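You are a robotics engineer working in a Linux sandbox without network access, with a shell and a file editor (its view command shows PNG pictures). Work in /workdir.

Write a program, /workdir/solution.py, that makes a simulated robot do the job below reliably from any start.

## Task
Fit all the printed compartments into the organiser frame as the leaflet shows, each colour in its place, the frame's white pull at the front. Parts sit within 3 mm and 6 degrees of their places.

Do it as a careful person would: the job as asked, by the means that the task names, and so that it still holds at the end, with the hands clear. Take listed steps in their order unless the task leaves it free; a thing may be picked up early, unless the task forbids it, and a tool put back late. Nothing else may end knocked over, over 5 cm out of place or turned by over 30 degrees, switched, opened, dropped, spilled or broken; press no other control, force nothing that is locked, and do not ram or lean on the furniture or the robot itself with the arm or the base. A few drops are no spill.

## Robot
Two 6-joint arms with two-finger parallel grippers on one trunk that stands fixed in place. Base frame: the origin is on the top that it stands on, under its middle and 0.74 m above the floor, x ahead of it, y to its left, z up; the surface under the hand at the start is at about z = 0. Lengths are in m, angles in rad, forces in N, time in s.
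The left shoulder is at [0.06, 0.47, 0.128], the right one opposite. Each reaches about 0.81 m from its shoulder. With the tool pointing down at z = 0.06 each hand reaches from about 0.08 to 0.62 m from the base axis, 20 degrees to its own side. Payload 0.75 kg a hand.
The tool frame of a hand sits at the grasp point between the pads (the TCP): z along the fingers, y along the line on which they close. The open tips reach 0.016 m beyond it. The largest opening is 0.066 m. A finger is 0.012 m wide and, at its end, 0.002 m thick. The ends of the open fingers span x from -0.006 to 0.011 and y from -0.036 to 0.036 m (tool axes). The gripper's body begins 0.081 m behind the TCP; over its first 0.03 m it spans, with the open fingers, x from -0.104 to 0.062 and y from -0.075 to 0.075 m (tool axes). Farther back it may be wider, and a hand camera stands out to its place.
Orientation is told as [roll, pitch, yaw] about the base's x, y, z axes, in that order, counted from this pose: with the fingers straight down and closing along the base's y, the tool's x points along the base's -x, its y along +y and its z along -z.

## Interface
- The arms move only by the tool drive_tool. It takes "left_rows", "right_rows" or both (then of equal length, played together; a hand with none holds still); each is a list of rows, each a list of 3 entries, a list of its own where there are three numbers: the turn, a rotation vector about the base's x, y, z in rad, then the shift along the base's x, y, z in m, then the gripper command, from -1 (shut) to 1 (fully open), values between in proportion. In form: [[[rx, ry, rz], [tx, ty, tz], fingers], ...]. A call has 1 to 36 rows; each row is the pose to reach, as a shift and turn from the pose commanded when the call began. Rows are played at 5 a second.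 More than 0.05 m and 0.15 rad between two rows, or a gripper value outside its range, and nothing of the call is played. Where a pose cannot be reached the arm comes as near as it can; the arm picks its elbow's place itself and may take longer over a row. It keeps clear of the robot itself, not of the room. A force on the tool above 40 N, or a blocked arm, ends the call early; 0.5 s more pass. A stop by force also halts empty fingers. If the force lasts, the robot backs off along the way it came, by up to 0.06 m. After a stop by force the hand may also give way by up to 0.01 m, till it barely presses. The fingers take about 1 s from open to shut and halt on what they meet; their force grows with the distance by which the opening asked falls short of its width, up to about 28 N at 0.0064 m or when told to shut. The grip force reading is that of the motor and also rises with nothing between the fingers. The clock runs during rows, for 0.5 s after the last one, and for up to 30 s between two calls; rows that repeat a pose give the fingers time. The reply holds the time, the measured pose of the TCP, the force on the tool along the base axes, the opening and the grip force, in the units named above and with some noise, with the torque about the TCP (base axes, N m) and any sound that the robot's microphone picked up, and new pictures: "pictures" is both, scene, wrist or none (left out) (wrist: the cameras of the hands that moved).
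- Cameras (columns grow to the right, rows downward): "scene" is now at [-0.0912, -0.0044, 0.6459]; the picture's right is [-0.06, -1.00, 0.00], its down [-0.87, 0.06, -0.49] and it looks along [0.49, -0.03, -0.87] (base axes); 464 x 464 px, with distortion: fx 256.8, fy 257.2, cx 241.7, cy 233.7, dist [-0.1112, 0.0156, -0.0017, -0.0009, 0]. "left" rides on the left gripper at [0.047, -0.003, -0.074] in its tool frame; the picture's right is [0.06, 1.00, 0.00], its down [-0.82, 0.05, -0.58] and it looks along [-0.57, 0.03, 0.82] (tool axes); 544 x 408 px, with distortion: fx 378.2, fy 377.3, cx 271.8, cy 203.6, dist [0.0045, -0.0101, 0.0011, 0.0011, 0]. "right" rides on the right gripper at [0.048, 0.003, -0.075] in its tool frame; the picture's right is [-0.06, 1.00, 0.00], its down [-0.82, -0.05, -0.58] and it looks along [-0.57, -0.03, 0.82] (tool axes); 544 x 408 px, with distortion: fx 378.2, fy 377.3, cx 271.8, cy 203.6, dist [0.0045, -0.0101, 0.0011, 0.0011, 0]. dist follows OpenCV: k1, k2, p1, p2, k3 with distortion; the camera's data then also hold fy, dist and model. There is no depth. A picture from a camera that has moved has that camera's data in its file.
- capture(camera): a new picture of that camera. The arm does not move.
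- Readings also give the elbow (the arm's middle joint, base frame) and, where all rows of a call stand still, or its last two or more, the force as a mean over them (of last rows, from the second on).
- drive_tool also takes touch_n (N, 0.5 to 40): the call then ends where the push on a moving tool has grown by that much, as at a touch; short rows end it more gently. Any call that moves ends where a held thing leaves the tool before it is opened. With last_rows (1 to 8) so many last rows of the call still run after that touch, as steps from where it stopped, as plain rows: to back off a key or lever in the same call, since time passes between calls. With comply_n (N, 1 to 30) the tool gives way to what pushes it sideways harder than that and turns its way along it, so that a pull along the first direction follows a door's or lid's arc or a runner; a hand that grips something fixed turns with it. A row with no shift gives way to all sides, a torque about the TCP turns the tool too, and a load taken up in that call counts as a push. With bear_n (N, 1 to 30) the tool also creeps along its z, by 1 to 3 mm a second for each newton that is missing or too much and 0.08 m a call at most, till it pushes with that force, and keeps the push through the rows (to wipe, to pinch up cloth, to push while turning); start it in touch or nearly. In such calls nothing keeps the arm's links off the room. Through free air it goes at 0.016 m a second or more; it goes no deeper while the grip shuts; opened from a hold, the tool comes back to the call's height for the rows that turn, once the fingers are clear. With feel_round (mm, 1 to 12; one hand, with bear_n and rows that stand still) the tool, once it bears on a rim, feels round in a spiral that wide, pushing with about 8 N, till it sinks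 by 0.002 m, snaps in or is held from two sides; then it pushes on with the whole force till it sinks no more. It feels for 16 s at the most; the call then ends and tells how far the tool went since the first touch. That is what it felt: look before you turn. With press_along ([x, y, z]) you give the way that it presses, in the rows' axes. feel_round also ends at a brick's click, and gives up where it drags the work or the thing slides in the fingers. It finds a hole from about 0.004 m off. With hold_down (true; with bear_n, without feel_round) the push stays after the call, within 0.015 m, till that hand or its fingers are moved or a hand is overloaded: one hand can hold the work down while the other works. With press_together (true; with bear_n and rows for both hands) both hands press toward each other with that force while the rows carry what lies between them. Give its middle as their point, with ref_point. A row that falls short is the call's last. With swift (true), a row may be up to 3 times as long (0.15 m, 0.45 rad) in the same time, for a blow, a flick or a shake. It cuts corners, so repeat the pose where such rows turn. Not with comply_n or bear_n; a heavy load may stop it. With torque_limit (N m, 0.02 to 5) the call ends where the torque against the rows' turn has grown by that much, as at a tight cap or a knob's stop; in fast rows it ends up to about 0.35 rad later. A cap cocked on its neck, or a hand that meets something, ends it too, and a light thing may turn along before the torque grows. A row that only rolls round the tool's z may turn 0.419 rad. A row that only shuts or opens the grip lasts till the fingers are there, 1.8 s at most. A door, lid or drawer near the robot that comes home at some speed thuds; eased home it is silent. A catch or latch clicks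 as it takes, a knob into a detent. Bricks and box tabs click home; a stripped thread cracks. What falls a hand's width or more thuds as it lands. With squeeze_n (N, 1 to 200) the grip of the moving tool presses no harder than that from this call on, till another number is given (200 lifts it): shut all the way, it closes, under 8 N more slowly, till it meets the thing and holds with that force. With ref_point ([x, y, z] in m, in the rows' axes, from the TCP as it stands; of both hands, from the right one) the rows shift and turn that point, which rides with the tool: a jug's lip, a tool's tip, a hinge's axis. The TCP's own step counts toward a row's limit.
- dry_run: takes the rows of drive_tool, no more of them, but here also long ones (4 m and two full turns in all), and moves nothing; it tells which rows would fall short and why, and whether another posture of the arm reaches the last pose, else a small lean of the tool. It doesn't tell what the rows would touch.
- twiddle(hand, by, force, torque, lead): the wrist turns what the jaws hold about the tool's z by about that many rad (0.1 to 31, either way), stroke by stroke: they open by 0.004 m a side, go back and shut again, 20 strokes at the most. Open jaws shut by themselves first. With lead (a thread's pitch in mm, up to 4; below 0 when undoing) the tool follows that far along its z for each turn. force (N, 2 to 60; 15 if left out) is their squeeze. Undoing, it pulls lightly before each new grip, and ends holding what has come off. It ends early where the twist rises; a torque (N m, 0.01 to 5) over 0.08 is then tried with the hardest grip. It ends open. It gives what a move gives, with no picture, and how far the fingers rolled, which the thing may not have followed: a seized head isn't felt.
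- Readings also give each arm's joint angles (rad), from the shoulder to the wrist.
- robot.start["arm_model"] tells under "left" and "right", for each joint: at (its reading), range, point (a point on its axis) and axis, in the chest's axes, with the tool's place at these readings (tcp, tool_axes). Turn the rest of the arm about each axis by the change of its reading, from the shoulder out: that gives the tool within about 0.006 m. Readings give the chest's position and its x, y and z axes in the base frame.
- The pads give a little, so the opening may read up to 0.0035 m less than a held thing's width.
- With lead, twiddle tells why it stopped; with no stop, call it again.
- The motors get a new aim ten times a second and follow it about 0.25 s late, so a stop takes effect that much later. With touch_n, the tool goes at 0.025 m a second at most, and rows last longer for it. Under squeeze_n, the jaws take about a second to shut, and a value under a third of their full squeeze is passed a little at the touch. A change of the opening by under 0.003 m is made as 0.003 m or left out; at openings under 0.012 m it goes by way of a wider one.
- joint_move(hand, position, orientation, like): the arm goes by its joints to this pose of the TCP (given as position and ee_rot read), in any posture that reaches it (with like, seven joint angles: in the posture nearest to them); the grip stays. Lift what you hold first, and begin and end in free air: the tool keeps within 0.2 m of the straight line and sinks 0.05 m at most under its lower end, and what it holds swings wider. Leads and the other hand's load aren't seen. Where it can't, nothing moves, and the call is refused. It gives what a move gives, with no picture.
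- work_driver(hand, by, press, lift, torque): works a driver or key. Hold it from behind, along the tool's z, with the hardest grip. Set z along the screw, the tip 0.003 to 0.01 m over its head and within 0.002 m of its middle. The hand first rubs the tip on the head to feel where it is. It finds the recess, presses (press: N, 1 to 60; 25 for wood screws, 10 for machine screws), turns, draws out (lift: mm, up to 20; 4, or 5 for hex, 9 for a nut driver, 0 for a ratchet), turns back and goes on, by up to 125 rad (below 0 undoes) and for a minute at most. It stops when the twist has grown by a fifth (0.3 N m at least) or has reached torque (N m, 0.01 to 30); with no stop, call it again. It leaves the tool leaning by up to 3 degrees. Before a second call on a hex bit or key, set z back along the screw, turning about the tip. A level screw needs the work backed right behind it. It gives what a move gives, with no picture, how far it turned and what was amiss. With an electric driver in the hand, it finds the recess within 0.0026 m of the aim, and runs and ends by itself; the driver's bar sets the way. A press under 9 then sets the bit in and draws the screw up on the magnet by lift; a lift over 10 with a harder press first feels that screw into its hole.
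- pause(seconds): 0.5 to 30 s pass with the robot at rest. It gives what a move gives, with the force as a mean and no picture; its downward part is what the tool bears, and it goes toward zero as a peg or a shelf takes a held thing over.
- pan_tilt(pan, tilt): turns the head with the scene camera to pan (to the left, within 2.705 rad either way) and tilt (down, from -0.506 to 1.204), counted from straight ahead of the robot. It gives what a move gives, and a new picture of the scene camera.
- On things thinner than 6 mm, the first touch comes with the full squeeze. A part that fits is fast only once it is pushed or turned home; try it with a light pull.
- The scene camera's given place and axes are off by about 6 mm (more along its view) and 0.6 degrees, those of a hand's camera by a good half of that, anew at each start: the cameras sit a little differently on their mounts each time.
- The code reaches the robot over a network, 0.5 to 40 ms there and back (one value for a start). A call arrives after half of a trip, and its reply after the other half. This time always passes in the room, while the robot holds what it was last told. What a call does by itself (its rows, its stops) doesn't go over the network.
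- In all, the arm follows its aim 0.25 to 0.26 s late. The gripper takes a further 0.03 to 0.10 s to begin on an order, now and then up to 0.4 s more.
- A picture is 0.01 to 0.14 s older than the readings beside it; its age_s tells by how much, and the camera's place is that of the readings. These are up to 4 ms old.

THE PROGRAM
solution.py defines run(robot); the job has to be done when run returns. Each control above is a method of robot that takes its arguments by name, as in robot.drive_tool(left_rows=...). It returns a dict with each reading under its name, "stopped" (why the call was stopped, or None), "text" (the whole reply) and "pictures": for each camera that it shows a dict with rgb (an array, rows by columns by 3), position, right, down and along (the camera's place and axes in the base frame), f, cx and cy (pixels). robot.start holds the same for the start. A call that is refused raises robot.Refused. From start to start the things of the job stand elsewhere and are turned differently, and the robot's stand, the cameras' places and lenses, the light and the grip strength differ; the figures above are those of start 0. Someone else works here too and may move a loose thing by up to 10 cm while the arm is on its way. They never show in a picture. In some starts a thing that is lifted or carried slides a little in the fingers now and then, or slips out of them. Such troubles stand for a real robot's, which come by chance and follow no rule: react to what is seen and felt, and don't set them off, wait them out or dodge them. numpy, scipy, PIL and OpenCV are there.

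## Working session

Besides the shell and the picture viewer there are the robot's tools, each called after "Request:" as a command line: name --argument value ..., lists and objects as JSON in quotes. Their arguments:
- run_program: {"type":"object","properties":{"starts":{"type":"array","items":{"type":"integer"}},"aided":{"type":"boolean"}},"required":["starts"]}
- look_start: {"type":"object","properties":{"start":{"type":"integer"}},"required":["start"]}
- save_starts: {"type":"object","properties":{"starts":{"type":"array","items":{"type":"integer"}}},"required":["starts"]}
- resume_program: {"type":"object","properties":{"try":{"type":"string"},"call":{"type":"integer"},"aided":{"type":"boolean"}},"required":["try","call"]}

Start 0 reads:
time: 0.0
left_position: [0.288, -0.0045, 0.2112]
left_ee_rot: [0.017, 0.009, -0.005]
left_contact_force: [2.6, -4.8, 2.8]
left_wrist_torque: [0.11, 0.03, 0.0]
left_width: 0.066
left_grasp_force: 0.1
left_joint angles: [1.122, 0.759, 0.0, 0.45, 0.0, 1.953, 1.117]
left_elbow: [0.1681, 0.245, 0.3047]
right_position: [0.3528, -0.2938, 0.2447]
right_ee_rot: [-0.009, 0.011, -0.003]
right_contact_force: [0.0, 0.0, 0.8]
right_wrist_torque: [0.0, 0.04, -0.02]
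right_width: 0.066
right_grasp_force: 0.0
right_joint angles: [0.543, -0.049, 0.0, 1.573, -0.002, 1.632, 0.546]
right_elbow: [0.099, -0.4468, 0.431]
chest position: [-0.0, -0.0001, 0.128]
chest axes: [[1.0, 0.0, 0.0], [0.0, 1.0, 0.0], [0.0, 0.0, 1.0]]
head pan, tilt: [-0.065, 1.056]
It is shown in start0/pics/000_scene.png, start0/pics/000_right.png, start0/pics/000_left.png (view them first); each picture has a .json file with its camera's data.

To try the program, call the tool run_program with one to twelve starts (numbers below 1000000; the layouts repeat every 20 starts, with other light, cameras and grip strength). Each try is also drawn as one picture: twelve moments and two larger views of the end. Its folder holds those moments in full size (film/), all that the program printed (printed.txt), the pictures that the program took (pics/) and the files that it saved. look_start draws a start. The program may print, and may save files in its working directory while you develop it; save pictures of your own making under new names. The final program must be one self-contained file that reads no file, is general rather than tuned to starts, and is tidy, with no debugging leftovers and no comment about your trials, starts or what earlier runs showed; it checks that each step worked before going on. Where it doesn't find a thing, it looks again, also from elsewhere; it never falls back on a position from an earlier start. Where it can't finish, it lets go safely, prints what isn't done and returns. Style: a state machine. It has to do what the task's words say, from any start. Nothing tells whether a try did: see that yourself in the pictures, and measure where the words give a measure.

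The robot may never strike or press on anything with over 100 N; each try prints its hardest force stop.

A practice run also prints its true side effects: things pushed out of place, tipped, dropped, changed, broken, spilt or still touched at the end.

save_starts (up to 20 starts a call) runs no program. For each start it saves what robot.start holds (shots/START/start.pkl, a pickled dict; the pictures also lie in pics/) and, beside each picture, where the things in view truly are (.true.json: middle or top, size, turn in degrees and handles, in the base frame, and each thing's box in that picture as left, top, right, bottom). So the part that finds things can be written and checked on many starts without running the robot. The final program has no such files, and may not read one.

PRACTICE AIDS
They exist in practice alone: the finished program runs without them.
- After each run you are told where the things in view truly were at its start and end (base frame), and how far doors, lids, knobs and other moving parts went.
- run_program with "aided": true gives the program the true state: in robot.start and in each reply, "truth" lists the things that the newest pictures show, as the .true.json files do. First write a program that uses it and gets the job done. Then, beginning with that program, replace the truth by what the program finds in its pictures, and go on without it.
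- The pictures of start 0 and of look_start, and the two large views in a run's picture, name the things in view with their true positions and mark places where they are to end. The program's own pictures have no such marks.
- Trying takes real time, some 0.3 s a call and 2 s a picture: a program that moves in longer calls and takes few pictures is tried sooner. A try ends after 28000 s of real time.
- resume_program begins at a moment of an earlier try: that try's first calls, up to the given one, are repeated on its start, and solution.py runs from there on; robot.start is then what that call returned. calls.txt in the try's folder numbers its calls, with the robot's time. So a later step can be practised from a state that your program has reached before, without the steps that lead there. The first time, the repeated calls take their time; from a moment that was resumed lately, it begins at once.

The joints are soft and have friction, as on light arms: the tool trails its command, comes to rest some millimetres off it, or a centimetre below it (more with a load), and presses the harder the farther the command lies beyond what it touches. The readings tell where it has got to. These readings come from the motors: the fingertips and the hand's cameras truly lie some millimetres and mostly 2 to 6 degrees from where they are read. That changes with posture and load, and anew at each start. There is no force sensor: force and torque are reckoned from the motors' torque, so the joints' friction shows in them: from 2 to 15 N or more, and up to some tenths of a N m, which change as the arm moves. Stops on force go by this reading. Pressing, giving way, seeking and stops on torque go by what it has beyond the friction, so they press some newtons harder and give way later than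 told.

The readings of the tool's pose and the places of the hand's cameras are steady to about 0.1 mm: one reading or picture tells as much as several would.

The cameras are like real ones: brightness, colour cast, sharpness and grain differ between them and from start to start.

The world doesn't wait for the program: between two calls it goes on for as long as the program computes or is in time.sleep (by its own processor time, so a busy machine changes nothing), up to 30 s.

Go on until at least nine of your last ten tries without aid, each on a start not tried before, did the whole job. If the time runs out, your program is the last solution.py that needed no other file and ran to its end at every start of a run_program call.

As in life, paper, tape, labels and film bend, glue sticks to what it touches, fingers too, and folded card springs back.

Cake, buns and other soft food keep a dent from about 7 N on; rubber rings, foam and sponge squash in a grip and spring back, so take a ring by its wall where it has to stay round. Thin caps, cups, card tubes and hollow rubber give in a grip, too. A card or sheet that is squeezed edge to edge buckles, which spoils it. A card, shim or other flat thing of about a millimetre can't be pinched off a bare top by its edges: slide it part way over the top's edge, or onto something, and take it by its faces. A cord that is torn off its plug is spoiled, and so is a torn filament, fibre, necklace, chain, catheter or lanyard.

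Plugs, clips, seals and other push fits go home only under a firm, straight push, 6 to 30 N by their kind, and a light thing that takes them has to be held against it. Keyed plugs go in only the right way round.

```bash
cd /workdir; ls -laR . | head -50; cat start0/pics/*.json; nproc; free -g; python3 -c "import cv2, scipy, numpy, sys; print(cv2.__version__, scipy.__version__, numpy.__version__, sys.version)"; pip list 2>/dev/null
```

```text
.:
total 16
drwxr-xr-x  4 agent agent 4096 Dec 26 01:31 .
drwxr-xr-x 22 root  root  4096 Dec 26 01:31 ..
drwxr-xr-x  2 agent agent 4096 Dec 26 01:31 pics
drwxr-xr-x  3 agent agent 4096 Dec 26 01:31 start0

./pics:
total 8
drwxr-xr-x 2 agent agent 4096 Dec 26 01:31 .
drwxr-xr-x 4 agent agent 4096 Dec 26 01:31 ..

./start0:
total 12
drwxr-xr-x 3 agent agent 4096 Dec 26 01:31 .
drwxr-xr-x 4 agent agent 4096 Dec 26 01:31 ..
drwxr-xr-x 2 agent agent 4096 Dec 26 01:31 pics

./start0/pics:
total 896
drwxr-xr-x 2 agent agent   4096 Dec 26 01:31 .
drwxr-xr-x 3 agent agent   4096 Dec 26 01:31 ..
-rw-r--r-- 1 agent agent    277 Jan  1  1970 000_left.json
-rw-r--r-- 1 agent agent 285333 Jan  1  1970 000_left.png
-rw-r--r-- 1 agent agent    278 Jan  1  1970 000_right.json
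-rw-r--r-- 1 agent agent 279667 Jan  1  1970 000_right.png
-rw-r--r-- 1 agent agent    280 Jan  1  1970 000_scene.json
-rw-r--r-- 1 agent agent 324172 Jan  1  1970 000_scene.png
{"position": [0.2418, -0.0081, 0.2863], "right": [-0.0557, 0.9982, 0.0188], "down": [0.8219, 0.0352, 0.5686], "along": [0.5669, 0.0472, -0.8224], "f": 378.2, "cx": 271.8, "cy": 203.6, "fy": 377.3, "dist": [0.0045, -0.0101, 0.0011, 0.0011, 0], "model": "radial", "age_s": 0.039}{"position": [0.3053, -0.2906, 0.3197], "right": [0.0626, 0.998, -0.0084], "down": [0.8226, -0.0468, 0.5667], "along": [0.5651, -0.0424, -0.8239], "f": 378.2, "cx": 271.8, "cy": 203.6, "fy": 377.3, "dist": [0.0045, -0.0101, 0.0011, 0.0011, 0], "model": "radial", "age_s": 0.047}{"position": [-0.0912, -0.0044, 0.6459], "right": [-0.0643, -0.9979, 0.0], "down": [-0.8688, 0.056, -0.4921], "along": [0.4911, -0.0316, -0.8706], "f": 256.8, "cx": 241.7, "cy": 233.7, "fy": 257.2, "dist": [-0.1112, 0.0156, -0.0017, -0.0009, 0], "model": "radial", "age_s": 0.021}2
               total        used        free      shared  buff/cache   available
Mem:               3           0           3           0           0           3
Swap:              0           0           0
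4.12.0 1.16.1 2.3.5 3.13.15 (main, Aug  5 2026, 12:25:43) [GCC 15.3.0]
```

View /workdir/start0/pics/000_scene.png

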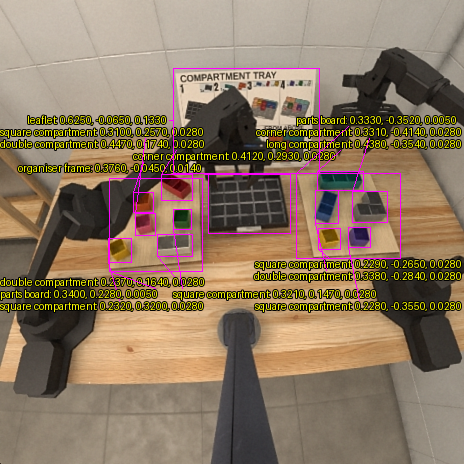

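View /workdir/start0/pics/000_right.png

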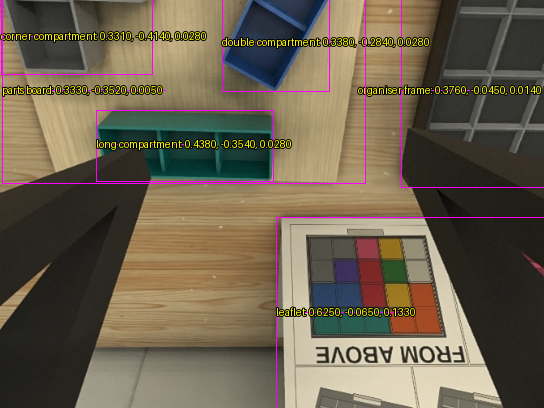

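View /workdir/start0/pics/000_left.png

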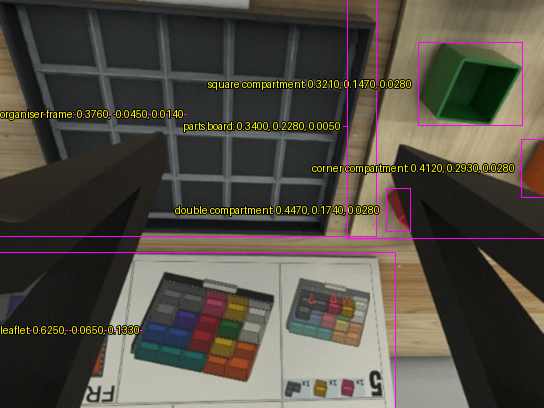

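Request:
save_starts --starts '[0,1,2,3,4,5,6,7,8,9,10,11,12,13,14,15,16,17,18,19]'

```text
shots/0: start.pkl, pics/000_scene.true.json, pics/000_right.true.json, pics/000_left.true.json
shots/1: start.pkl, pics/000_scene.true.json, pics/000_right.true.json, pics/000_left.true.json
shots/2: start.pkl, pics/000_scene.true.json, pics/000_right.true.json, pics/000_left.true.json
shots/3: start.pkl, pics/000_scene.true.json, pics/000_right.true.json, pics/000_left.true.json
shots/4: start.pkl, pics/000_scene.true.json, pics/000_right.true.json, pics/000_left.true.json
shots/5: start.pkl, pics/000_scene.true.json, pics/000_right.true.json, pics/000_left.true.json
shots/6: start.pkl, pics/000_scene.true.json, pics/000_right.true.json, pics/000_left.true.json
shots/7: start.pkl, pics/000_scene.true.json, pics/000_right.true.json, pics/000_left.true.json
shots/8: start.pkl, pics/000_scene.true.json, pics/000_right.true.json, pics/000_left.true.json
shots/9: start.pkl, pics/000_scene.true.json, pics/000_right.true.json, pics/000_left.true.json
shots/10: start.pkl, pics/000_scene.true.json, pics/000_right.true.json, pics/000_left.true.json
shots/11: start.pkl, pics/000_scene.true.json, pics/000_right.true.json, pics/000_left.true.json
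shots/12: start.pkl, pics/000_scene.true.json, pics/000_right.true.json, pics/000_left.true.json
shots/13: start.pkl, pics/000_scene.true.json, pics/000_right.true.json, pics/000_left.true.json
shots/14: start.pkl, pics/000_scene.true.json, pics/000_right.true.json, pics/000_left.true.json
shots/15: start.pkl, pics/000_scene.true.json, pics/000_right.true.json, pics/000_left.true.json
shots/16: start.pkl, pics/000_scene.true.json, pics/000_right.true.json, pics/000_left.true.json
shots/17: start.pkl, pics/000_scene.true.json, pics/000_right.true.json, pics/000_left.true.json
shots/18: start.pkl, pics/000_scene.true.json, pics/000_right.true.json, pics/000_left.true.json
shots/19: start.pkl, pics/000_scene.true.json, pics/000_right.true.json, pics/000_left.true.json
```

Request:
look_start --start 1

```text
time: 0.0
left_position: [0.3313, 0.121, 0.2657]
left_ee_rot: [0.014, 0.011, -0.005]
left_contact_force: [0.0, 0.8, -0.2]
left_wrist_torque: [-0.05, 0.0, -0.01]
left_width: 0.066
left_grasp_force: 0.0
left_joint angles: [0.911, 0.335, 0.0, 0.988, 0.0, 1.838, 0.904]
left_elbow: [0.155, 0.348, 0.3921]
right_position: [0.3301, -0.1237, 0.2131]
right_ee_rot: [-0.012, 0.011, 0.003]
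right_contact_force: [0.5, 0.4, -0.6]
right_wrist_torque: [0.0, 0.01, -0.01]
right_width: 0.066
right_grasp_force: 0.1
right_joint angles: [0.908, 0.29, 0.0, 1.234, 0.0, 1.634, 0.904]
right_elbow: [0.1481, -0.358, 0.399]
chest position: [0.0002, 0.0002, 0.128]
chest axes: [[1.0, 0.0, 0.0], [0.0, 1.0, 0.0], [0.0, 0.0, 1.0]]
head pan, tilt: [0.152, 0.976]
pictures: runs/002_start1/pics/000_scene.png, runs/002_start1/pics/000_right.png, runs/002_start1/pics/000_left.png
```

```bash
cd /workdir; ls shots/0 shots/0/pics; cat shots/0/pics/000_scene.true.json; echo; python3 -c "
import pickle
d=pickle.load(open('shots/0/start.pkl','rb'))
for k,v in d.items():
    if k=='pictures':
        for c,p in v.items(): print(c,{a:(b if a!='rgb' else b.shape) for a,b in p.items()})
    else: print(repr(k),v)
"
```

```text
shots/0:
pics
start.pkl

shots/0/pics:
000_left.json
000_left.png
000_left.true.json
000_right.json
000_right.png
000_right.true.json
000_scene.json
000_scene.png
000_scene.true.json
{"time_s": 0.0, "things": [{"name": "organiser frame", "centre": [0.376, -0.045, 0.014], "size": [0.236, 0.203, 0.028], "yaw": -90.0, "tilt": 0, "foot_top_z": [0.0, 0.028], "box": [208, 174, 290, 233]}, {"name": "corner compartment", "centre": [0.412, 0.293, 0.028], "size": [0.089, 0.089, 0.038], "yaw": 2.0, "tilt": 0, "foot_top_z": [0.009, 0.047], "box": [133, 192, 153, 212]}, {"name": "long compartment", "centre": [0.438, -0.354, 0.028], "size": [0.134, 0.044, 0.038], "yaw": -91.0, "tilt": 0, "foot_top_z": [0.009, 0.047], "box": [317, 171, 363, 190]}, {"name": "square compartment", "centre": [0.229, -0.265, 0.028], "size": [0.044, 0.044, 0.038], "yaw": -83.0, "tilt": 0, "foot_top_z": [0.009, 0.047], "box": [318, 228, 340, 249]}, {"name": "double compartment", "centre": [0.447, 0.174, 0.028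], "size": [0.044, 0.089, 0.038], "yaw": 142.0, "tilt": 0, "foot_top_z": [0.009, 0.047], "box": [161, 174, 192, 200]}, {"name": "double compartment", "centre": [0.338, -0.284, 0.028], "size": [0.089, 0.044, 0.038], "yaw": -28.0, "tilt": 0, "foot_top_z": [0.009, 0.047], "box": [315, 190, 338, 223]}, {"name": "double compartment", "centre": [0.237, 0.164, 0.028], "size": [0.044, 0.089, 0.038], "yaw": 2.0, "tilt": 0, "foot_top_z": [0.009, 0.047], "box": [157, 234, 192, 256]}, {"name": "square compartment", "centre": [0.321, 0.147, 0.028], "size": [0.044, 0.044, 0.038], "yaw": -94.0, "tilt": 0, "foot_top_z": [0.009, 0.047], "box": [173, 209, 191, 229]}, {"name": "square compartment", "centre": [0.228, -0.355, 0.028], "size": [0.044, 0.044, 0.038], "yaw": -96.0, "tilt": 0, "foot_top_z": [0.009, 0.047], "box": [348, 227, 370, 247]}, {"name": "corner compartment", "centre": [0.331, -0.414, 0.028], "size": [0.089, 0.089, 0.038], "yaw": -91.0, "tilt": 0, "foot_top_z": [0.009, 0.047], "box": [352, 191, 387, 222]}, {"name": "square compartment", "centre": [0.232, 0.32, 0.028], "size": [0.044, 0.044, 0.038], "yaw": 28.0, "tilt": 0, "foot_top_z": [0.009, 0.047], "box": [108, 238, 131, 262]}, {"name": "square compartment", "centre": [0.31, 0.257, 0.028], "size": [0.044, 0.044, 0.038], "yaw": -78.0, "tilt": 0, "foot_top_z": [0.009, 0.047], "box": [135, 213, 155, 235]}, {"name": "parts board", "centre": [0.333, -0.352, 0.005], "size": [0.26, 0.3, 0.009], "yaw": -91.0, "tilt": 0, "foot_top_z": [0.0, 0.009], "box": [296, 173, 400, 258]}, {"name": "parts board", "centre": [0.34, 0.228, 0.005], "size": [0.26, 0.3, 0.009], "yaw": -88.0, "tilt": 0, "foot_top_z": [0.0, 0.009], "box": [109, 178, 202, 271]}, {"name": "leaflet", "centre": [0.625, -0.065, 0.133], "size": [0.42, 0.193, 0.265], "yaw":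 -90.0, "tilt": 0, "foot_top_z": [0.0, 0.265], "box": [173, 68, 319, 173]}]}
'stopped' None
'text' time: 0.0
left_position: [0.288, -0.0045, 0.2112]
left_ee_rot: [0.017, 0.009, -0.005]
left_contact_force: [2.6, -4.8, 2.8]
left_wrist_torque: [0.11, 0.03, 0.0]
left_width: 0.066
left_grasp_force: 0.1
left_joint angles: [1.122, 0.759, 0.0, 0.45, 0.0, 1.953, 1.117]
left_elbow: [0.1681, 0.245, 0.3047]
right_position: [0.3528, -0.2938, 0.2447]
right_ee_rot: [-0.009, 0.011, -0.003]
right_contact_force: [0.0, 0.0, 0.8]
right_wrist_torque: [0.0, 0.04, -0.02]
right_width: 0.066
right_grasp_force: 0.0
right_joint angles: [0.543, -0.049, 0.0, 1.573, -0.002, 1.632, 0.546]
right_elbow: [0.099, -0.4468, 0.431]
chest position: [-0.0, -0.0001, 0.128]
chest axes: [[1.0, 0.0, 0.0], [0.0, 1.0, 0.0], [0.0, 0.0, 1.0]]
head pan, tilt: [-0.065, 1.056]
'time' 0.0
'left_position' [0.288, -0.0045, 0.2112]
'left_ee_rot' [0.017, 0.009, -0.005]
'left_contact_force' [2.6, -4.8, 2.8]
'left_wrist_torque' [0.11, 0.03, 0.0]
'left_width' 0.066
'left_grasp_force' 0.1
'left_joint angles' [1.122, 0.759, 0.0, 0.45, 0.0, 1.953, 1.117]
'left_elbow' [0.1681, 0.245, 0.3047]
'right_position' [0.3528, -0.2938, 0.2447]
'right_ee_rot' [-0.009, 0.011, -0.003]
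'right_contact_force' [0.0, 0.0, 0.8]
'right_wrist_torque' [0.0, 0.04, -0.02]
'right_width' 0.066
'right_grasp_force' 0.0
'right_joint angles' [0.543, -0.049, 0.0, 1.573, -0.002, 1.632, 0.546]
'right_elbow' [0.099, -0.4468, 0.431]
'chest position' [-0.0, -0.0001, 0.128]
'chest axes' [[1.0, 0.0, 0.0], [0.0, 1.0, 0.0], [0.0, 0.0, 1.0]]
'head pan, tilt' [-0.065, 1.056]
scene {'position': array([-0.0912, -0.0044,  0.6459]), 'right': array([-0.0643, -0.9979,  0.    ]), 'down': array([-0.8688,  0.056 , -0.4921]), 'along': array([ 0.4911, -0.0316, -0.8706]), 'f': 256.8, 'cx': 241.7, 'cy': 233.7, 'fy': 257.2, 'dist': array([-0.1112,  0.0156, -0.0017, -0.0009,  0.    ]), 'model': 'radial', 'age_s': 0.021, 'rgb': (464, 464, 3)}
right {'position': array([ 0.3053, -0.2906,  0.3197]), 'right': array([ 0.0626,  0.998 , -0.0084]), 'down': array([ 0.8226, -0.0468,  0.5667]), 'along': array([ 0.5651, -0.0424, -0.8239]), 'f': 378.2, 'cx': 271.8, 'cy': 203.6, 'fy': 377.3, 'dist': array([ 0.0045, -0.0101,  0.0011,  0.0011,  0.    ]), 'model': 'radial', 'age_s': 0.047, 'rgb': (408, 544, 3)}
left {'position': array([ 0.2418, -0.0081,  0.2863]), 'right': array([-0.0557,  0.9982,  0.0188]), 'down': array([0.8219, 0.0352, 0.5686]), 'along': array([ 0.5669,  0.0472, -0.8224]), 'f': 378.2, 'cx': 271.8, 'cy': 203.6, 'fy': 377.3, 'dist': array([ 0.0045, -0.0101,  0.0011,  0.0011,  0.    ]), 'model': 'radial', 'age_s': 0.039, 'rgb': (408, 544, 3)}
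'arm_model' {'left': {'at': [1.1226, 0.75939, 0.0, 0.4496, 0.0007, 1.95233, 1.11736], 'range': [[-3.05433, 3.05433], [-1.81514, 1.22173], [0.0, 0.0], [0.03491, 3.10669], [-3.05433, 3.05433], [-1.8326, 2.19911], [-3.05433, 3.05433]], 'point': [[0.06, 0.47, -0.048], [0.06, 0.47, 0.0], [0.06, 0.47, 0.0], [0.1682, 0.2449, 0.1766], [0.2493, 0.0763, 0.2474], [0.2898, -0.0079, 0.2828], [0.2888, -0.0061, 0.1781]], 'axis': [[0.0, 0.0, -1.0], [0.9012, 0.4333, 0.0], [0.0, 0.0, 0.0], [0.9012, 0.4333, 0.0], [-0.4053, 0.8429, -0.3539], [0.9013, 0.4331, -0.0006], [0.0091, -0.0175, 0.9998]], 'slides': [False, False, False, False, False, False, False], 'tcp': [0.2881, -0.0044, 0.0831], 'tool_axes': [[-1.0, 0.0046, 0.0084], [0.0048, 0.9998, 0.0175], [-0.0083, 0.0175, -0.9998]]}, 'right': {'at': [0.54297, -0.04835, 0.0, 1.57272, -0.0014, 1.63118, 0.54559], 'range': [[-3.05433, 3.05433], [-1.81514, 1.22173], [0.0, 0.0], [0.03491, 3.10669], [-3.05433, 3.05433], [-1.8326, 2.19911], [-3.05433, 3.05433]], 'point': [[0.06, -0.47, -0.048], [0.06, -0.47, 0.0], [0.06, -0.47, 0.0], [0.0985, -0.4468, 0.3026], [0.2696, -0.3435, 0.3119], [0.3551, -0.2919, 0.3165], [0.3539, -0.2928, 0.2118]], 'axis': [[0.0, 0.0, 1.0], [-0.5167, 0.8562, 0.0], [0.0, 0.0, 0.0], [-0.5167, 0.8562, 0.0], [0.8553, 0.5161, 0.0464], [-0.5166, 0.8562, -0.0014], [-0.0112, -0.0084, -0.9999]], 'slides': [False, False, False, False, False, False, False], 'tcp': [0.3529, -0.2936, 0.1168], 'tool_axes': [[-0.9999, 0.0035, 0.0103], [0.0034, 1.0, -0.0084], [-0.0104, -0.0084, -0.9999]]}}
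```

View /workdir/runs/002_start1/pics/000_scene.png

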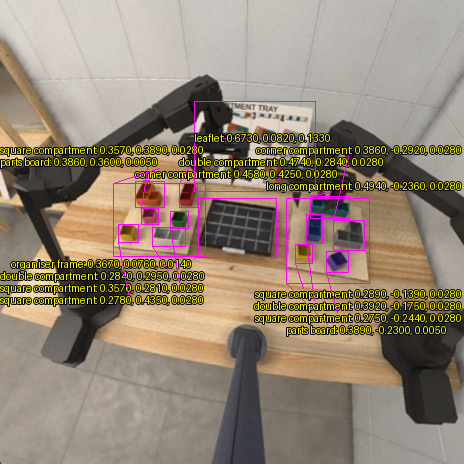

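```bash
cd /workdir; mkdir -p dev; cat > dev/mont.py <<'E'
import pickle,cv2,numpy as np,json
for g in range(2):
    ims=[]
    for s in range(g*10,g*10+10):
        d=pickle.load(open(f'shots/{s}/start.pkl','rb'))
        im=d['pictures']['scene']['rgb'][40:320,50:430]
        im=cv2.resize(im,None,fx=1.4,fy=1.4,interpolation=cv2.INTER_CUBIC)
        cv2.putText(im,str(s),(5,25),0,0.8,(255,0,0),2)
        ims.append(im)
    ims+= [ims[0]*0]*2
    cv2.imwrite(f'dev/mont{g}.png',np.vstack([np.hstack(ims[i*3:i*3+3]) for i in range(4)])[...,::-1])
for s in range(20):
    t=json.load(open(f'shots/{s}/pics/000_scene.true.json'))['things']
    d=pickle.load(open(f'shots/{s}/start.pkl','rb'))
    print(s,d['head pan, tilt'],d['pictures']['scene']['position'],d['left_position'],d['right_position'], len(t))
    for x in t:
        if 'compartment' not in x['name']: print('   ',x['name'],x['centre'],x['size'],x['yaw'])
E
python3 dev/mont.py
```

```text
0 [-0.065, 1.056] [-0.0912 -0.0044  0.6459] [0.288, -0.0045, 0.2112] [0.3528, -0.2938, 0.2447] 15
    organiser frame [0.376, -0.045, 0.014] [0.236, 0.203, 0.028] -90.0
    parts board [0.333, -0.352, 0.005] [0.26, 0.3, 0.009] -91.0
    parts board [0.34, 0.228, 0.005] [0.26, 0.3, 0.009] -88.0
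    leaflet [0.625, -0.065, 0.133] [0.42, 0.193, 0.265] -90.0
1 [0.152, 0.976] [-0.0863  0.0113  0.6517] [0.3313, 0.121, 0.2657] [0.3301, -0.1237, 0.2131] 15
    organiser frame [0.367, 0.076, 0.014] [0.236, 0.203, 0.028] -92.0
    parts board [0.389, -0.23, 0.005] [0.26, 0.3, 0.009] -93.0
    parts board [0.386, 0.36, 0.005] [0.26, 0.3, 0.009] -87.0
    leaflet [0.673, 0.082, 0.133] [0.42, 0.193, 0.265] -90.0
2 [0.119, 0.833] [-0.0776  0.0098  0.663 ] [0.3764, 0.1791, 0.2143] [0.3225, -0.1428, 0.2382] 15
    organiser frame [0.419, 0.067, 0.014] [0.236, 0.203, 0.028] -9.0
    parts board [0.377, -0.239, 0.005] [0.26, 0.3, 0.009] -89.0
    parts board [0.391, 0.366, 0.005] [0.26, 0.3, 0.009] -89.0
    leaflet [0.682, 0.157, 0.133] [0.42, 0.193, 0.265] -90.0
3 [-0.113, 0.806] [-0.0762 -0.0095  0.6651] [0.3492, 0.0502, 0.212] [0.3029, -0.2878, 0.3007] 15
    organiser frame [0.372, -0.054, 0.014] [0.236, 0.203, 0.028] -99.0
    parts board [0.402, 0.234, 0.005] [0.26, 0.3, 0.009] -91.0
    parts board [0.389, -0.35, 0.005] [0.26, 0.3, 0.009] -87.0
    leaflet [0.672, -0.025, 0.133] [0.42, 0.193, 0.265] -88.0
4 [0.07, 1.18] [-0.1005  0.0041  0.6379] [0.3377, 0.1011, 0.2476] [0.301, -0.1847, 0.2886] 15
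    organiser frame [0.345, 0.041, 0.014] [0.236, 0.203, 0.028] -94.0
    parts board [0.34, -0.258, 0.005] [0.26, 0.3, 0.009] -79.0
    parts board [0.349, 0.317, 0.005] [0.26, 0.3, 0.009] -92.0
    leaflet [0.627, 0.031, 0.133] [0.42, 0.193, 0.265] -89.0
5 [-0.019, 0.805] [-0.0755 -0.0016  0.6652] [0.3471, 0.0613, 0.212] [0.3781, -0.3187, 0.214] 15
    organiser frame [0.405, -0.015, 0.014] [0.236, 0.203, 0.028] -90.0
    parts board [0.382, -0.298, 0.005] [0.26, 0.3, 0.009] -82.0
    parts board [0.4, 0.264, 0.005] [0.26, 0.3, 0.009] -85.0
    leaflet [0.675, -0.015, 0.133] [0.42, 0.193, 0.265] -90.0
6 [0.038, 0.97] [-0.0853  0.0028  0.652 ] [0.3422, 0.0854, 0.2531] [0.3002, -0.186, 0.2501] 15
    organiser frame [0.398, 0.02, 0.014] [0.236, 0.203, 0.028] -89.0
    parts board [0.386, -0.271, 0.005] [0.26, 0.3, 0.009] -100.0
    parts board [0.395, 0.32, 0.005] [0.26, 0.3, 0.009] -90.0
    leaflet [0.675, 0.008, 0.133] [0.42, 0.193, 0.265] -91.0
7 [-0.117, 1.03] [-0.0897 -0.0083  0.6477] [0.3518, 0.027, 0.2109] [0.4117, -0.3404, 0.2532] 15
    organiser frame [0.387, -0.065, 0.014] [0.236, 0.203, 0.028] -96.0
    parts board [0.374, -0.365, 0.005] [0.26, 0.3, 0.009] -101.0
    parts board [0.395, 0.219, 0.005] [0.26, 0.3, 0.009] -92.0
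    leaflet [0.668, -0.082, 0.133] [0.42, 0.193, 0.265] -89.0
8 [0.028, 0.941] [-0.0834  0.0022  0.6542] [0.3262, 0.1345, 0.2435] [0.3154, -0.1569, 0.2133] 15
    organiser frame [0.383, 0.032, 0.014] [0.236, 0.203, 0.028] -93.0
    parts board [0.358, -0.257, 0.005] [0.26, 0.3, 0.009] -98.0
    parts board [0.391, 0.311, 0.005] [0.26, 0.3, 0.009] -87.0
    leaflet [0.679, 0.05, 0.133] [0.42, 0.193, 0.265] -90.0
9 [0.031, 0.873] [-0.0793  0.0026  0.6596] [0.3466, 0.059, 0.2117] [0.3398, -0.2423, 0.2536] 15
    organiser frame [0.36, -0.008, 0.014] [0.236, 0.203, 0.028] -98.0
    parts board [0.371, -0.298, 0.005] [0.26, 0.3, 0.009] -90.0
    parts board [0.395, 0.27, 0.005] [0.26, 0.3, 0.009] -90.0
    leaflet [0.67, 0.007, 0.133] [0.42, 0.193, 0.265] -90.0
10 [-0.141, 0.84] [-0.0782 -0.0117  0.6624] [0.3954, 0.4711, 0.2035] [0.3308, -0.3695, 0.3252] 14
    organiser frame [0.355, -0.081, 0.014] [0.236, 0.203, 0.028] -87.0
    parts board [0.338, -0.366, 0.005] [0.26, 0.3, 0.009] -88.0
    parts board [0.343, 0.216, 0.005] [0.26, 0.3, 0.009] -84.0
11 [0.166, 0.951] [-0.085   0.0126  0.6535] [0.3782, 0.1751, 0.2126] [0.3344, -0.1129, 0.2126] 15
    organiser frame [0.373, 0.063, 0.014] [0.236, 0.203, 0.028] -87.0
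    parts board [0.377, -0.213, 0.005] [0.26, 0.3, 0.009] -87.0
    parts board [0.379, 0.365, 0.005] [0.26, 0.3, 0.009] -85.0
    leaflet [0.667, 0.078, 0.133] [0.42, 0.193, 0.265] -91.0
12 [0.131, 0.864] [-0.0794  0.0106  0.6603] [0.3074, 0.1736, 0.2585] [0.326, -0.1321, 0.2131] 15
    organiser frame [0.411, 0.087, 0.014] [0.236, 0.203, 0.028] -91.0
    parts board [0.372, -0.202, 0.005] [0.26, 0.3, 0.009] -89.0
    parts board [0.41, 0.375, 0.005] [0.26, 0.3, 0.009] -89.0
    leaflet [0.67, 0.01, 0.133] [0.42, 0.193, 0.265] -88.0
13 [0.003, 0.846] [-7.770e-02  3.000e-04  6.618e-01] [0.3417, 0.0831, 0.212] [0.316, -0.1572, 0.239] 15
    organiser frame [0.347, 0.036, 0.014] [0.236, 0.203, 0.028] -100.0
    parts board [0.326, -0.283, 0.005] [0.26, 0.3, 0.009] -102.0
    leaflet [0.625, 0.035, 0.133] [0.42, 0.193, 0.265] -90.0
    parts board [0.357, 0.321, 0.005] [0.26, 0.3, 0.009] -88.0
14 [0.026, 1.075] [-0.0924  0.0018  0.6446] [0.3311, 0.1206, 0.2132] [0.3145, -0.1592, 0.2709] 15
    organiser frame [0.366, 0.031, 0.014] [0.236, 0.203, 0.028] -94.0
    parts board [0.347, -0.255, 0.005] [0.26, 0.3, 0.009] -93.0
    parts board [0.337, 0.32, 0.005] [0.26, 0.3, 0.009] -85.0
    leaflet [0.626, -0.004, 0.133] [0.42, 0.193, 0.265] -91.0
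15 [0.182, 0.794] [-0.0764  0.0153  0.6662] [0.3731, 0.1857, 0.2129] [0.3781, -0.1752, 0.2128] 15
    organiser frame [0.381, 0.071, 0.014] [0.236, 0.203, 0.028] -85.0
    parts board [0.323, -0.208, 0.005] [0.26, 0.3, 0.009] -92.0
    parts board [0.351, 0.374, 0.005] [0.26, 0.3, 0.009] -95.0
    leaflet [0.625, 0.085, 0.133] [0.42, 0.193, 0.265] -90.0
16 [-0.045, 1.056] [-0.0911 -0.0032  0.6459] [0.346, 0.0654, 0.2359] [0.3079, -0.2836, 0.3417] 15
    organiser frame [0.411, -0.021, 0.014] [0.236, 0.203, 0.028] -100.0
    parts board [0.398, 0.276, 0.005] [0.26, 0.3, 0.009] -85.0
    parts board [0.383, -0.327, 0.005] [0.26, 0.3, 0.009] -81.0
    leaflet [0.675, -0.015, 0.133] [0.42, 0.193, 0.265] -90.0
17 [0.147, 0.962] [-0.0855  0.0109  0.6527] [0.3293, 0.1253, 0.2126] [0.3381, -0.1002, 0.2129] 15
    organiser frame [0.315, 0.076, 0.014] [0.236, 0.203, 0.028] -92.0
    parts board [0.337, -0.218, 0.005] [0.26, 0.3, 0.009] -95.0
    parts board [0.335, 0.356, 0.005] [0.26, 0.3, 0.009] -93.0
    leaflet [0.625, 0.085, 0.133] [0.42, 0.193, 0.265] -90.0
18 [-0.094, 0.871] [-0.0795 -0.0077  0.6598] [0.344, 0.0771, 0.2134] [0.2977, -0.1902, 0.2898] 15
    organiser frame [0.371, 0.0, 0.014] [0.236, 0.203, 0.028] 180.0
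    parts board [0.345, 0.27, 0.005] [0.26, 0.3, 0.009] -90.0
    parts board [0.336, -0.311, 0.005] [0.26, 0.3, 0.009] -95.0
    leaflet [0.623, 0.008, 0.133] [0.42, 0.193, 0.265] -87.0
19 [-0.038, 1.063] [-0.0916 -0.0027  0.6454] [0.2876, 0.0176, 0.212] [0.3884, -0.3175, 0.2683] 15
    organiser frame [0.312, -0.009, 0.014] [0.236, 0.203, 0.028] -91.0
    parts board [0.334, -0.305, 0.005] [0.26, 0.3, 0.009] -81.0
    parts board [0.357, 0.276, 0.005] [0.26, 0.3, 0.009] -93.0
    leaflet [0.625, -0.015, 0.133] [0.42, 0.193, 0.265] -90.0
```

View /workdir/dev/mont0.png

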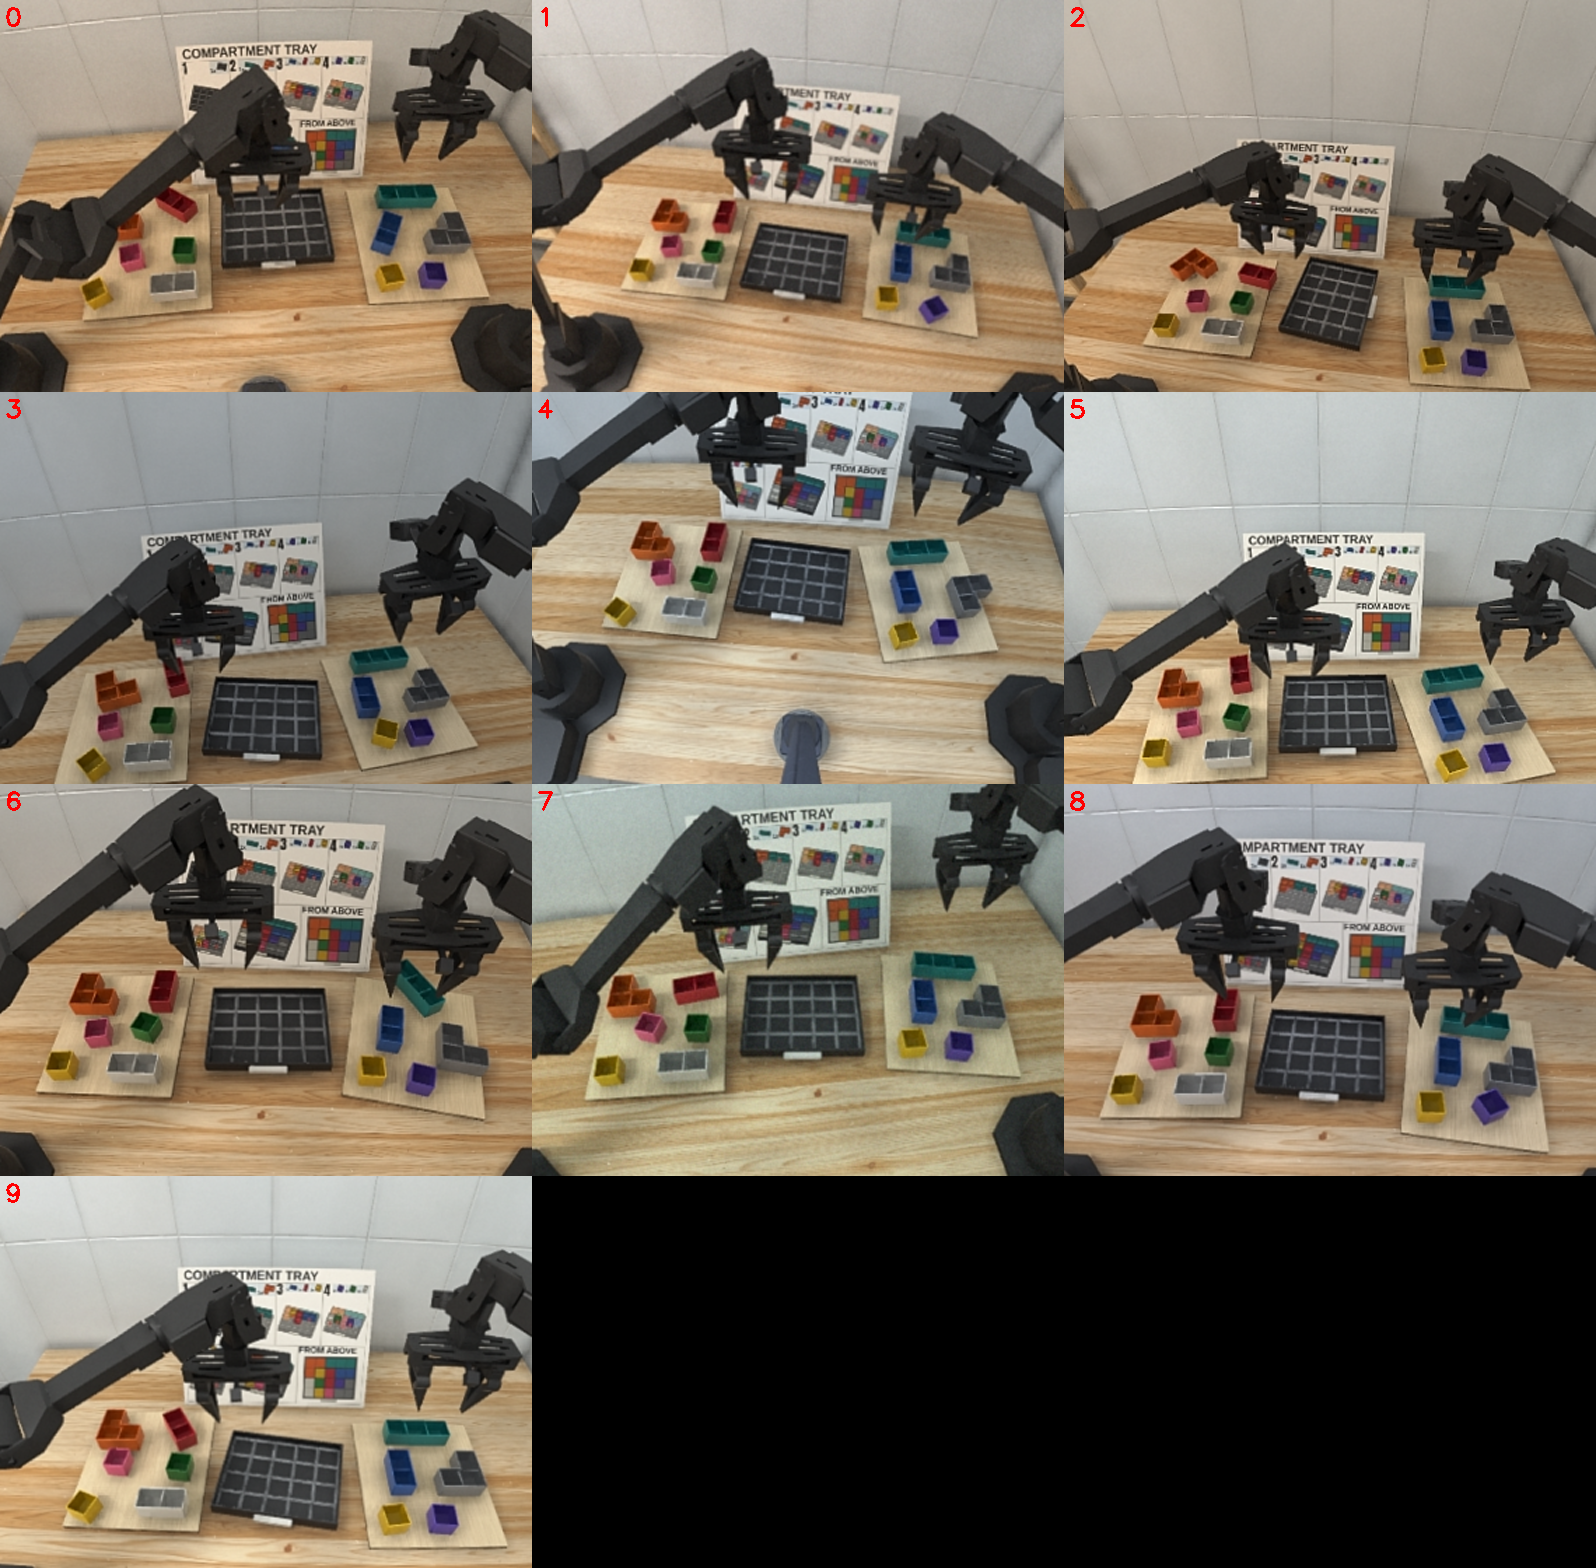

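View /workdir/dev/mont1.png

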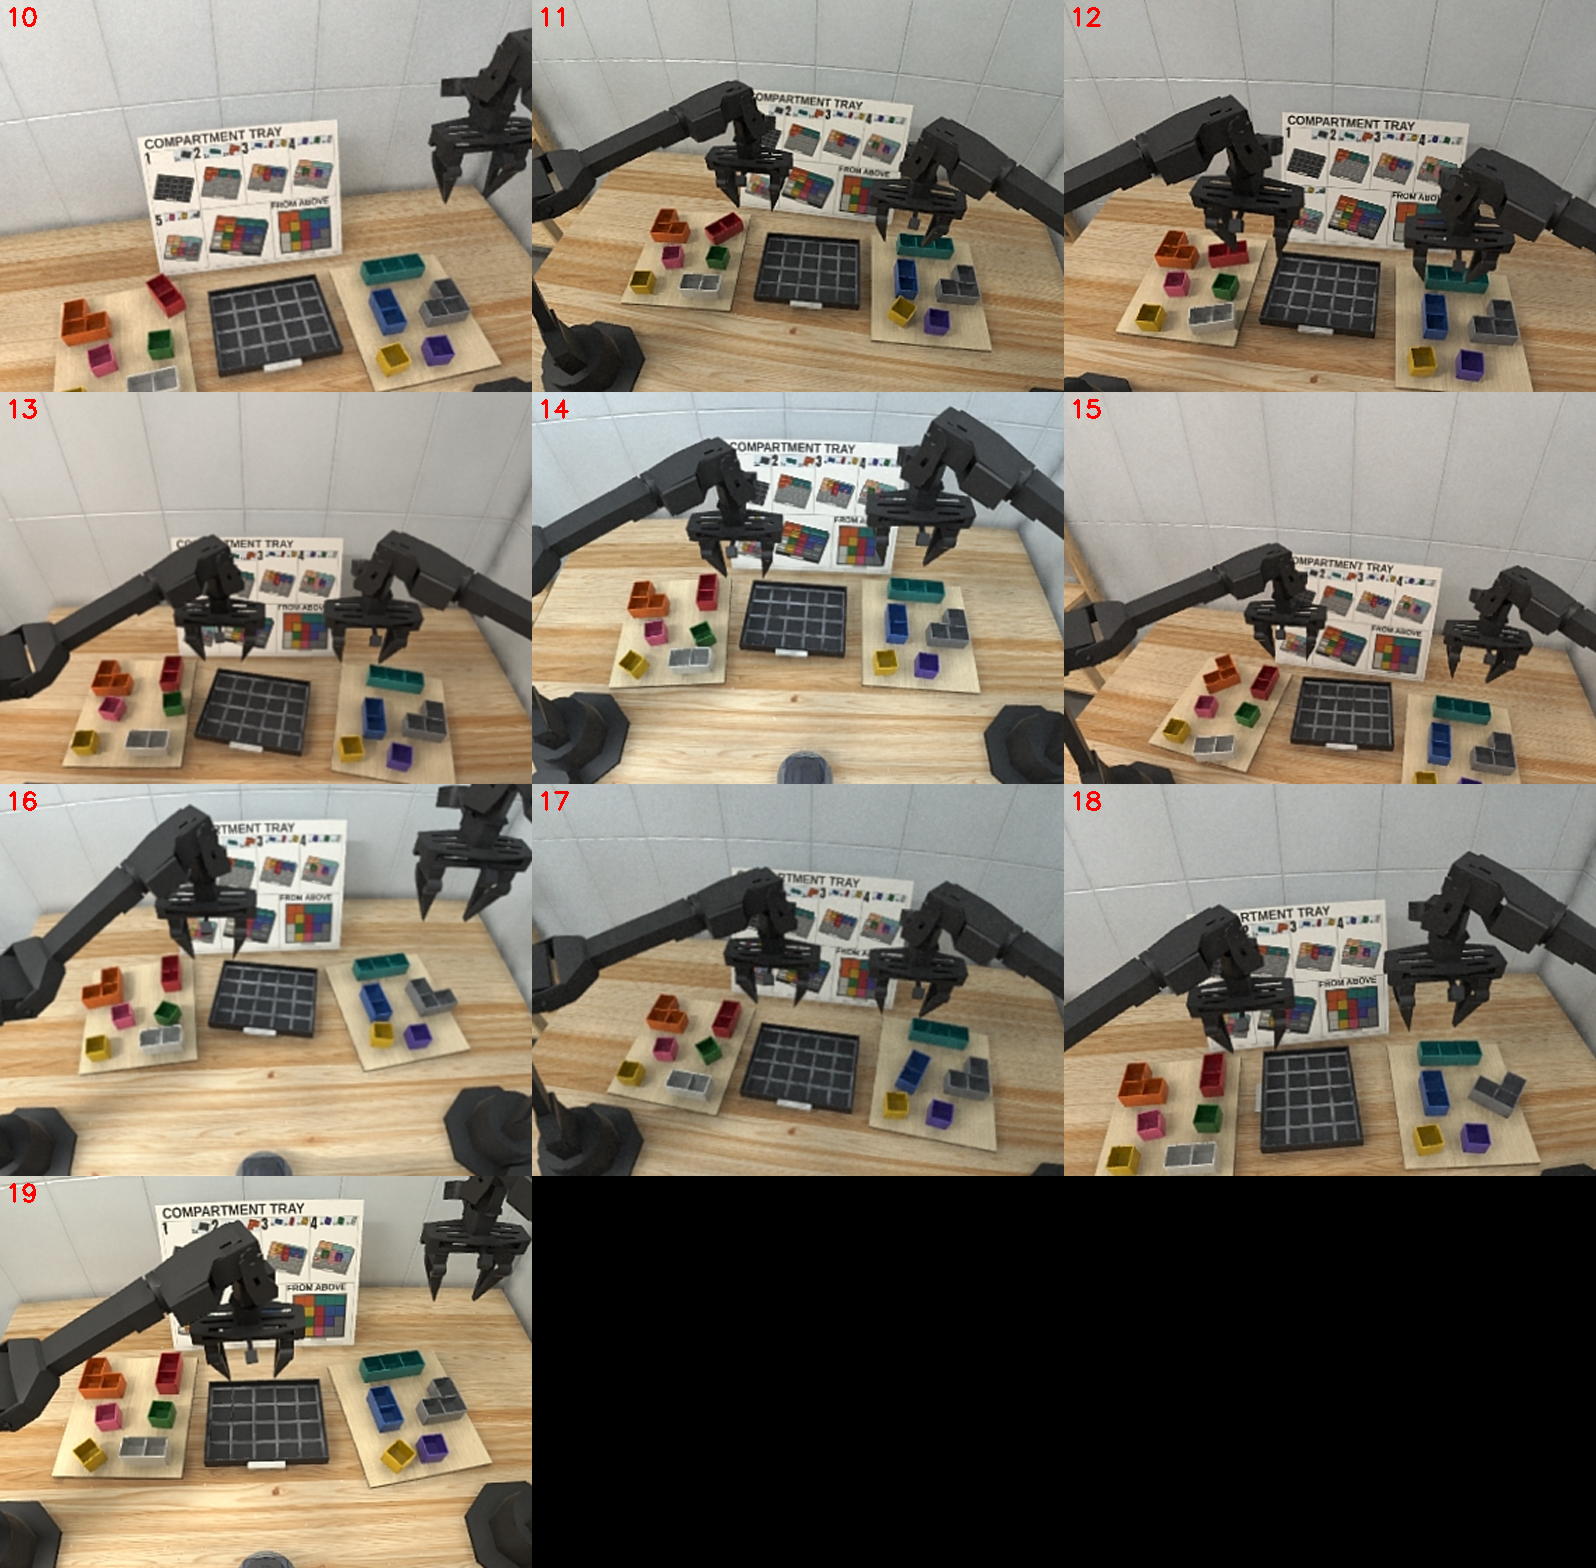

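Request:
look_start --start 2

```text
time: 0.0
left_position: [0.3764, 0.1791, 0.2143]
left_ee_rot: [0.01, 0.01, -0.003]
left_contact_force: [-1.2, 0.3, 0.6]
left_wrist_torque: [0.0, 0.01, -0.01]
left_width: 0.0661
left_grasp_force: 0.1
left_joint angles: [0.744, 0.255, 0.0, 1.281, 0.0, 1.621, 0.738]
left_elbow: [0.1582, 0.38, 0.4031]
right_position: [0.3225, -0.1428, 0.2382]
right_ee_rot: [-0.012, 0.009, 0.005]
right_contact_force: [-0.2, 0.2, -0.4]
right_wrist_torque: [0.02, -0.05, 0.03]
right_width: 0.0661
right_grasp_force: 0.2
right_joint angles: [0.895, 0.22, 0.0, 1.25, 0.0, 1.688, 0.888]
right_elbow: [0.137, -0.3731, 0.4081]
chest position: [0.0, 0.0001, 0.128]
chest axes: [[1.0, 0.0004, 0.0], [-0.0004, 1.0, 0.0], [0.0, 0.0, 1.0]]
head pan, tilt: [0.119, 0.833]
pictures: runs/003_start2/pics/000_scene.png, runs/003_start2/pics/000_right.png, runs/003_start2/pics/000_left.png
```

```bash
cd /workdir; cat > dev/base.py <<'E'
import numpy as np, pickle, time
from scipy.spatial.transform import Rotation as Rot
R0=np.diag([-1.,1,-1])
def ee(r): return Rot.from_euler('xyz',r).as_matrix()@R0
def rz(a): return Rot.from_euler('z',a).as_matrix()
class Bot:
    def __init__(s,robot):
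        s.r=robot; s.last=robot.start; s.log=[]
        s.cmd={h:[np.array(s.last[h+'_position']),ee(s.last[h+'_ee_rot']),1.0] for h in('left','right')}
    def rec(s,tag,rep):
        s.last=rep
        s.log.append(dict(tag=tag,rep=rep,cmd={h:[c[0].copy(),c[1].copy(),c[2]] for h,c in s.cmd.items()}))
        return rep
    def go(s,h,p=None,R=None,g=None,step=0.03,hold=2,tag='',**kw):
        p0,R_0,g0=s.cmd[h]
        p=p0 if p is None else np.array(p,float); R=R_0 if R is None else R; g=g0 if g is None else g
        rv=Rot.from_matrix(R@R_0.T).as_rotvec(); d=p-p0
        n=max(1,int(np.ceil(np.linalg.norm(d)/step)),int(np.ceil(np.linalg.norm(rv)/0.13)))
        rows=[[list(map(float,rv*k/n)),list(map(float,d*k/n)),g] for k in range(1,n+1)]
        rows+=[rows[-1]]*hold
        rep=s.r.drive_tool(**{h+'_rows':rows},**kw)
        s.cmd[h]=[p,R,g]
        print(tag,h,'t',rep['time'],'err',np.round((np.array(rep[h+'_position'])-p)*1000,1),np.round(np.degrees(Rot.from_matrix(ee(rep[h+'_ee_rot'])@R.T).as_rotvec()),2),'F',rep[h+'_contact_force'],'w',rep[h+'_width'],rep['stopped'])
        return s.rec(tag,rep)
    def cap(s,cam,tag=''):
        return s.rec(tag,s.r.capture(camera=cam))
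    def save(s): pickle.dump(s.log,open('log.pkl','wb'))
E
cat dev/base.py > solution.py; cat >> solution.py <<'E'
def run(robot):
    b=Bot(robot)
    b.go('left',[0.3,0.3,0.25],R0)
    b.go('right',[0.3,-0.35,0.25],R0)
    r=b.rec('scene',robot.pan_tilt(pan=0.0,tilt=0.95)); print(r['text']); print(r.keys())
    ry=lambda a:Rot.from_euler('y',a).as_matrix()
    r=b.go('right',[0.40,-0.065,0.2],ry(-0.6)@R0,pictures='wrist',tag='leaf'); print(r['text'])
    b.go('right',[0.48,-0.16,0.2],ry(-0.6)@R0,pictures='wrist',tag='leaf')
    b.go('right',[0.48,0.03,0.2],ry(-0.6)@R0,pictures='wrist',tag='leaf')
    b.go('right',[0.376,-0.045,0.15],ry(0.3)@R0,pictures='wrist',tag='frame')
    b.go('right',[0.33,-0.045,0.08],R0,pictures='wrist',tag='frame')
    b.go('right',[0.30,-0.13,0.055],R0,pictures='wrist',tag='frame')
    b.go('right',[0.30,-0.13,0.12],R0)
    b.go('right',[0.331,-0.414,0.10],R0,pictures='wrist',tag='corner')
    b.go('right',[0.229,-0.265,0.10],R0,pictures='wrist',tag='sq')
    b.go('right',[0.229,-0.265,0.07],R0,pictures='wrist',tag='sq')
    b.go('right',[0.229,-0.265,0.07],R0,g=-1,pictures='wrist',tag='sq',hold=6)
    b.go('right',[0.229,-0.265,0.07],R0,g=-0.3,pictures='wrist',tag='sq',hold=6)
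    b.go('right',[0.3,-0.3,0.2],R0,g=1)
    b.save()
E
```

```text
(no output)
```

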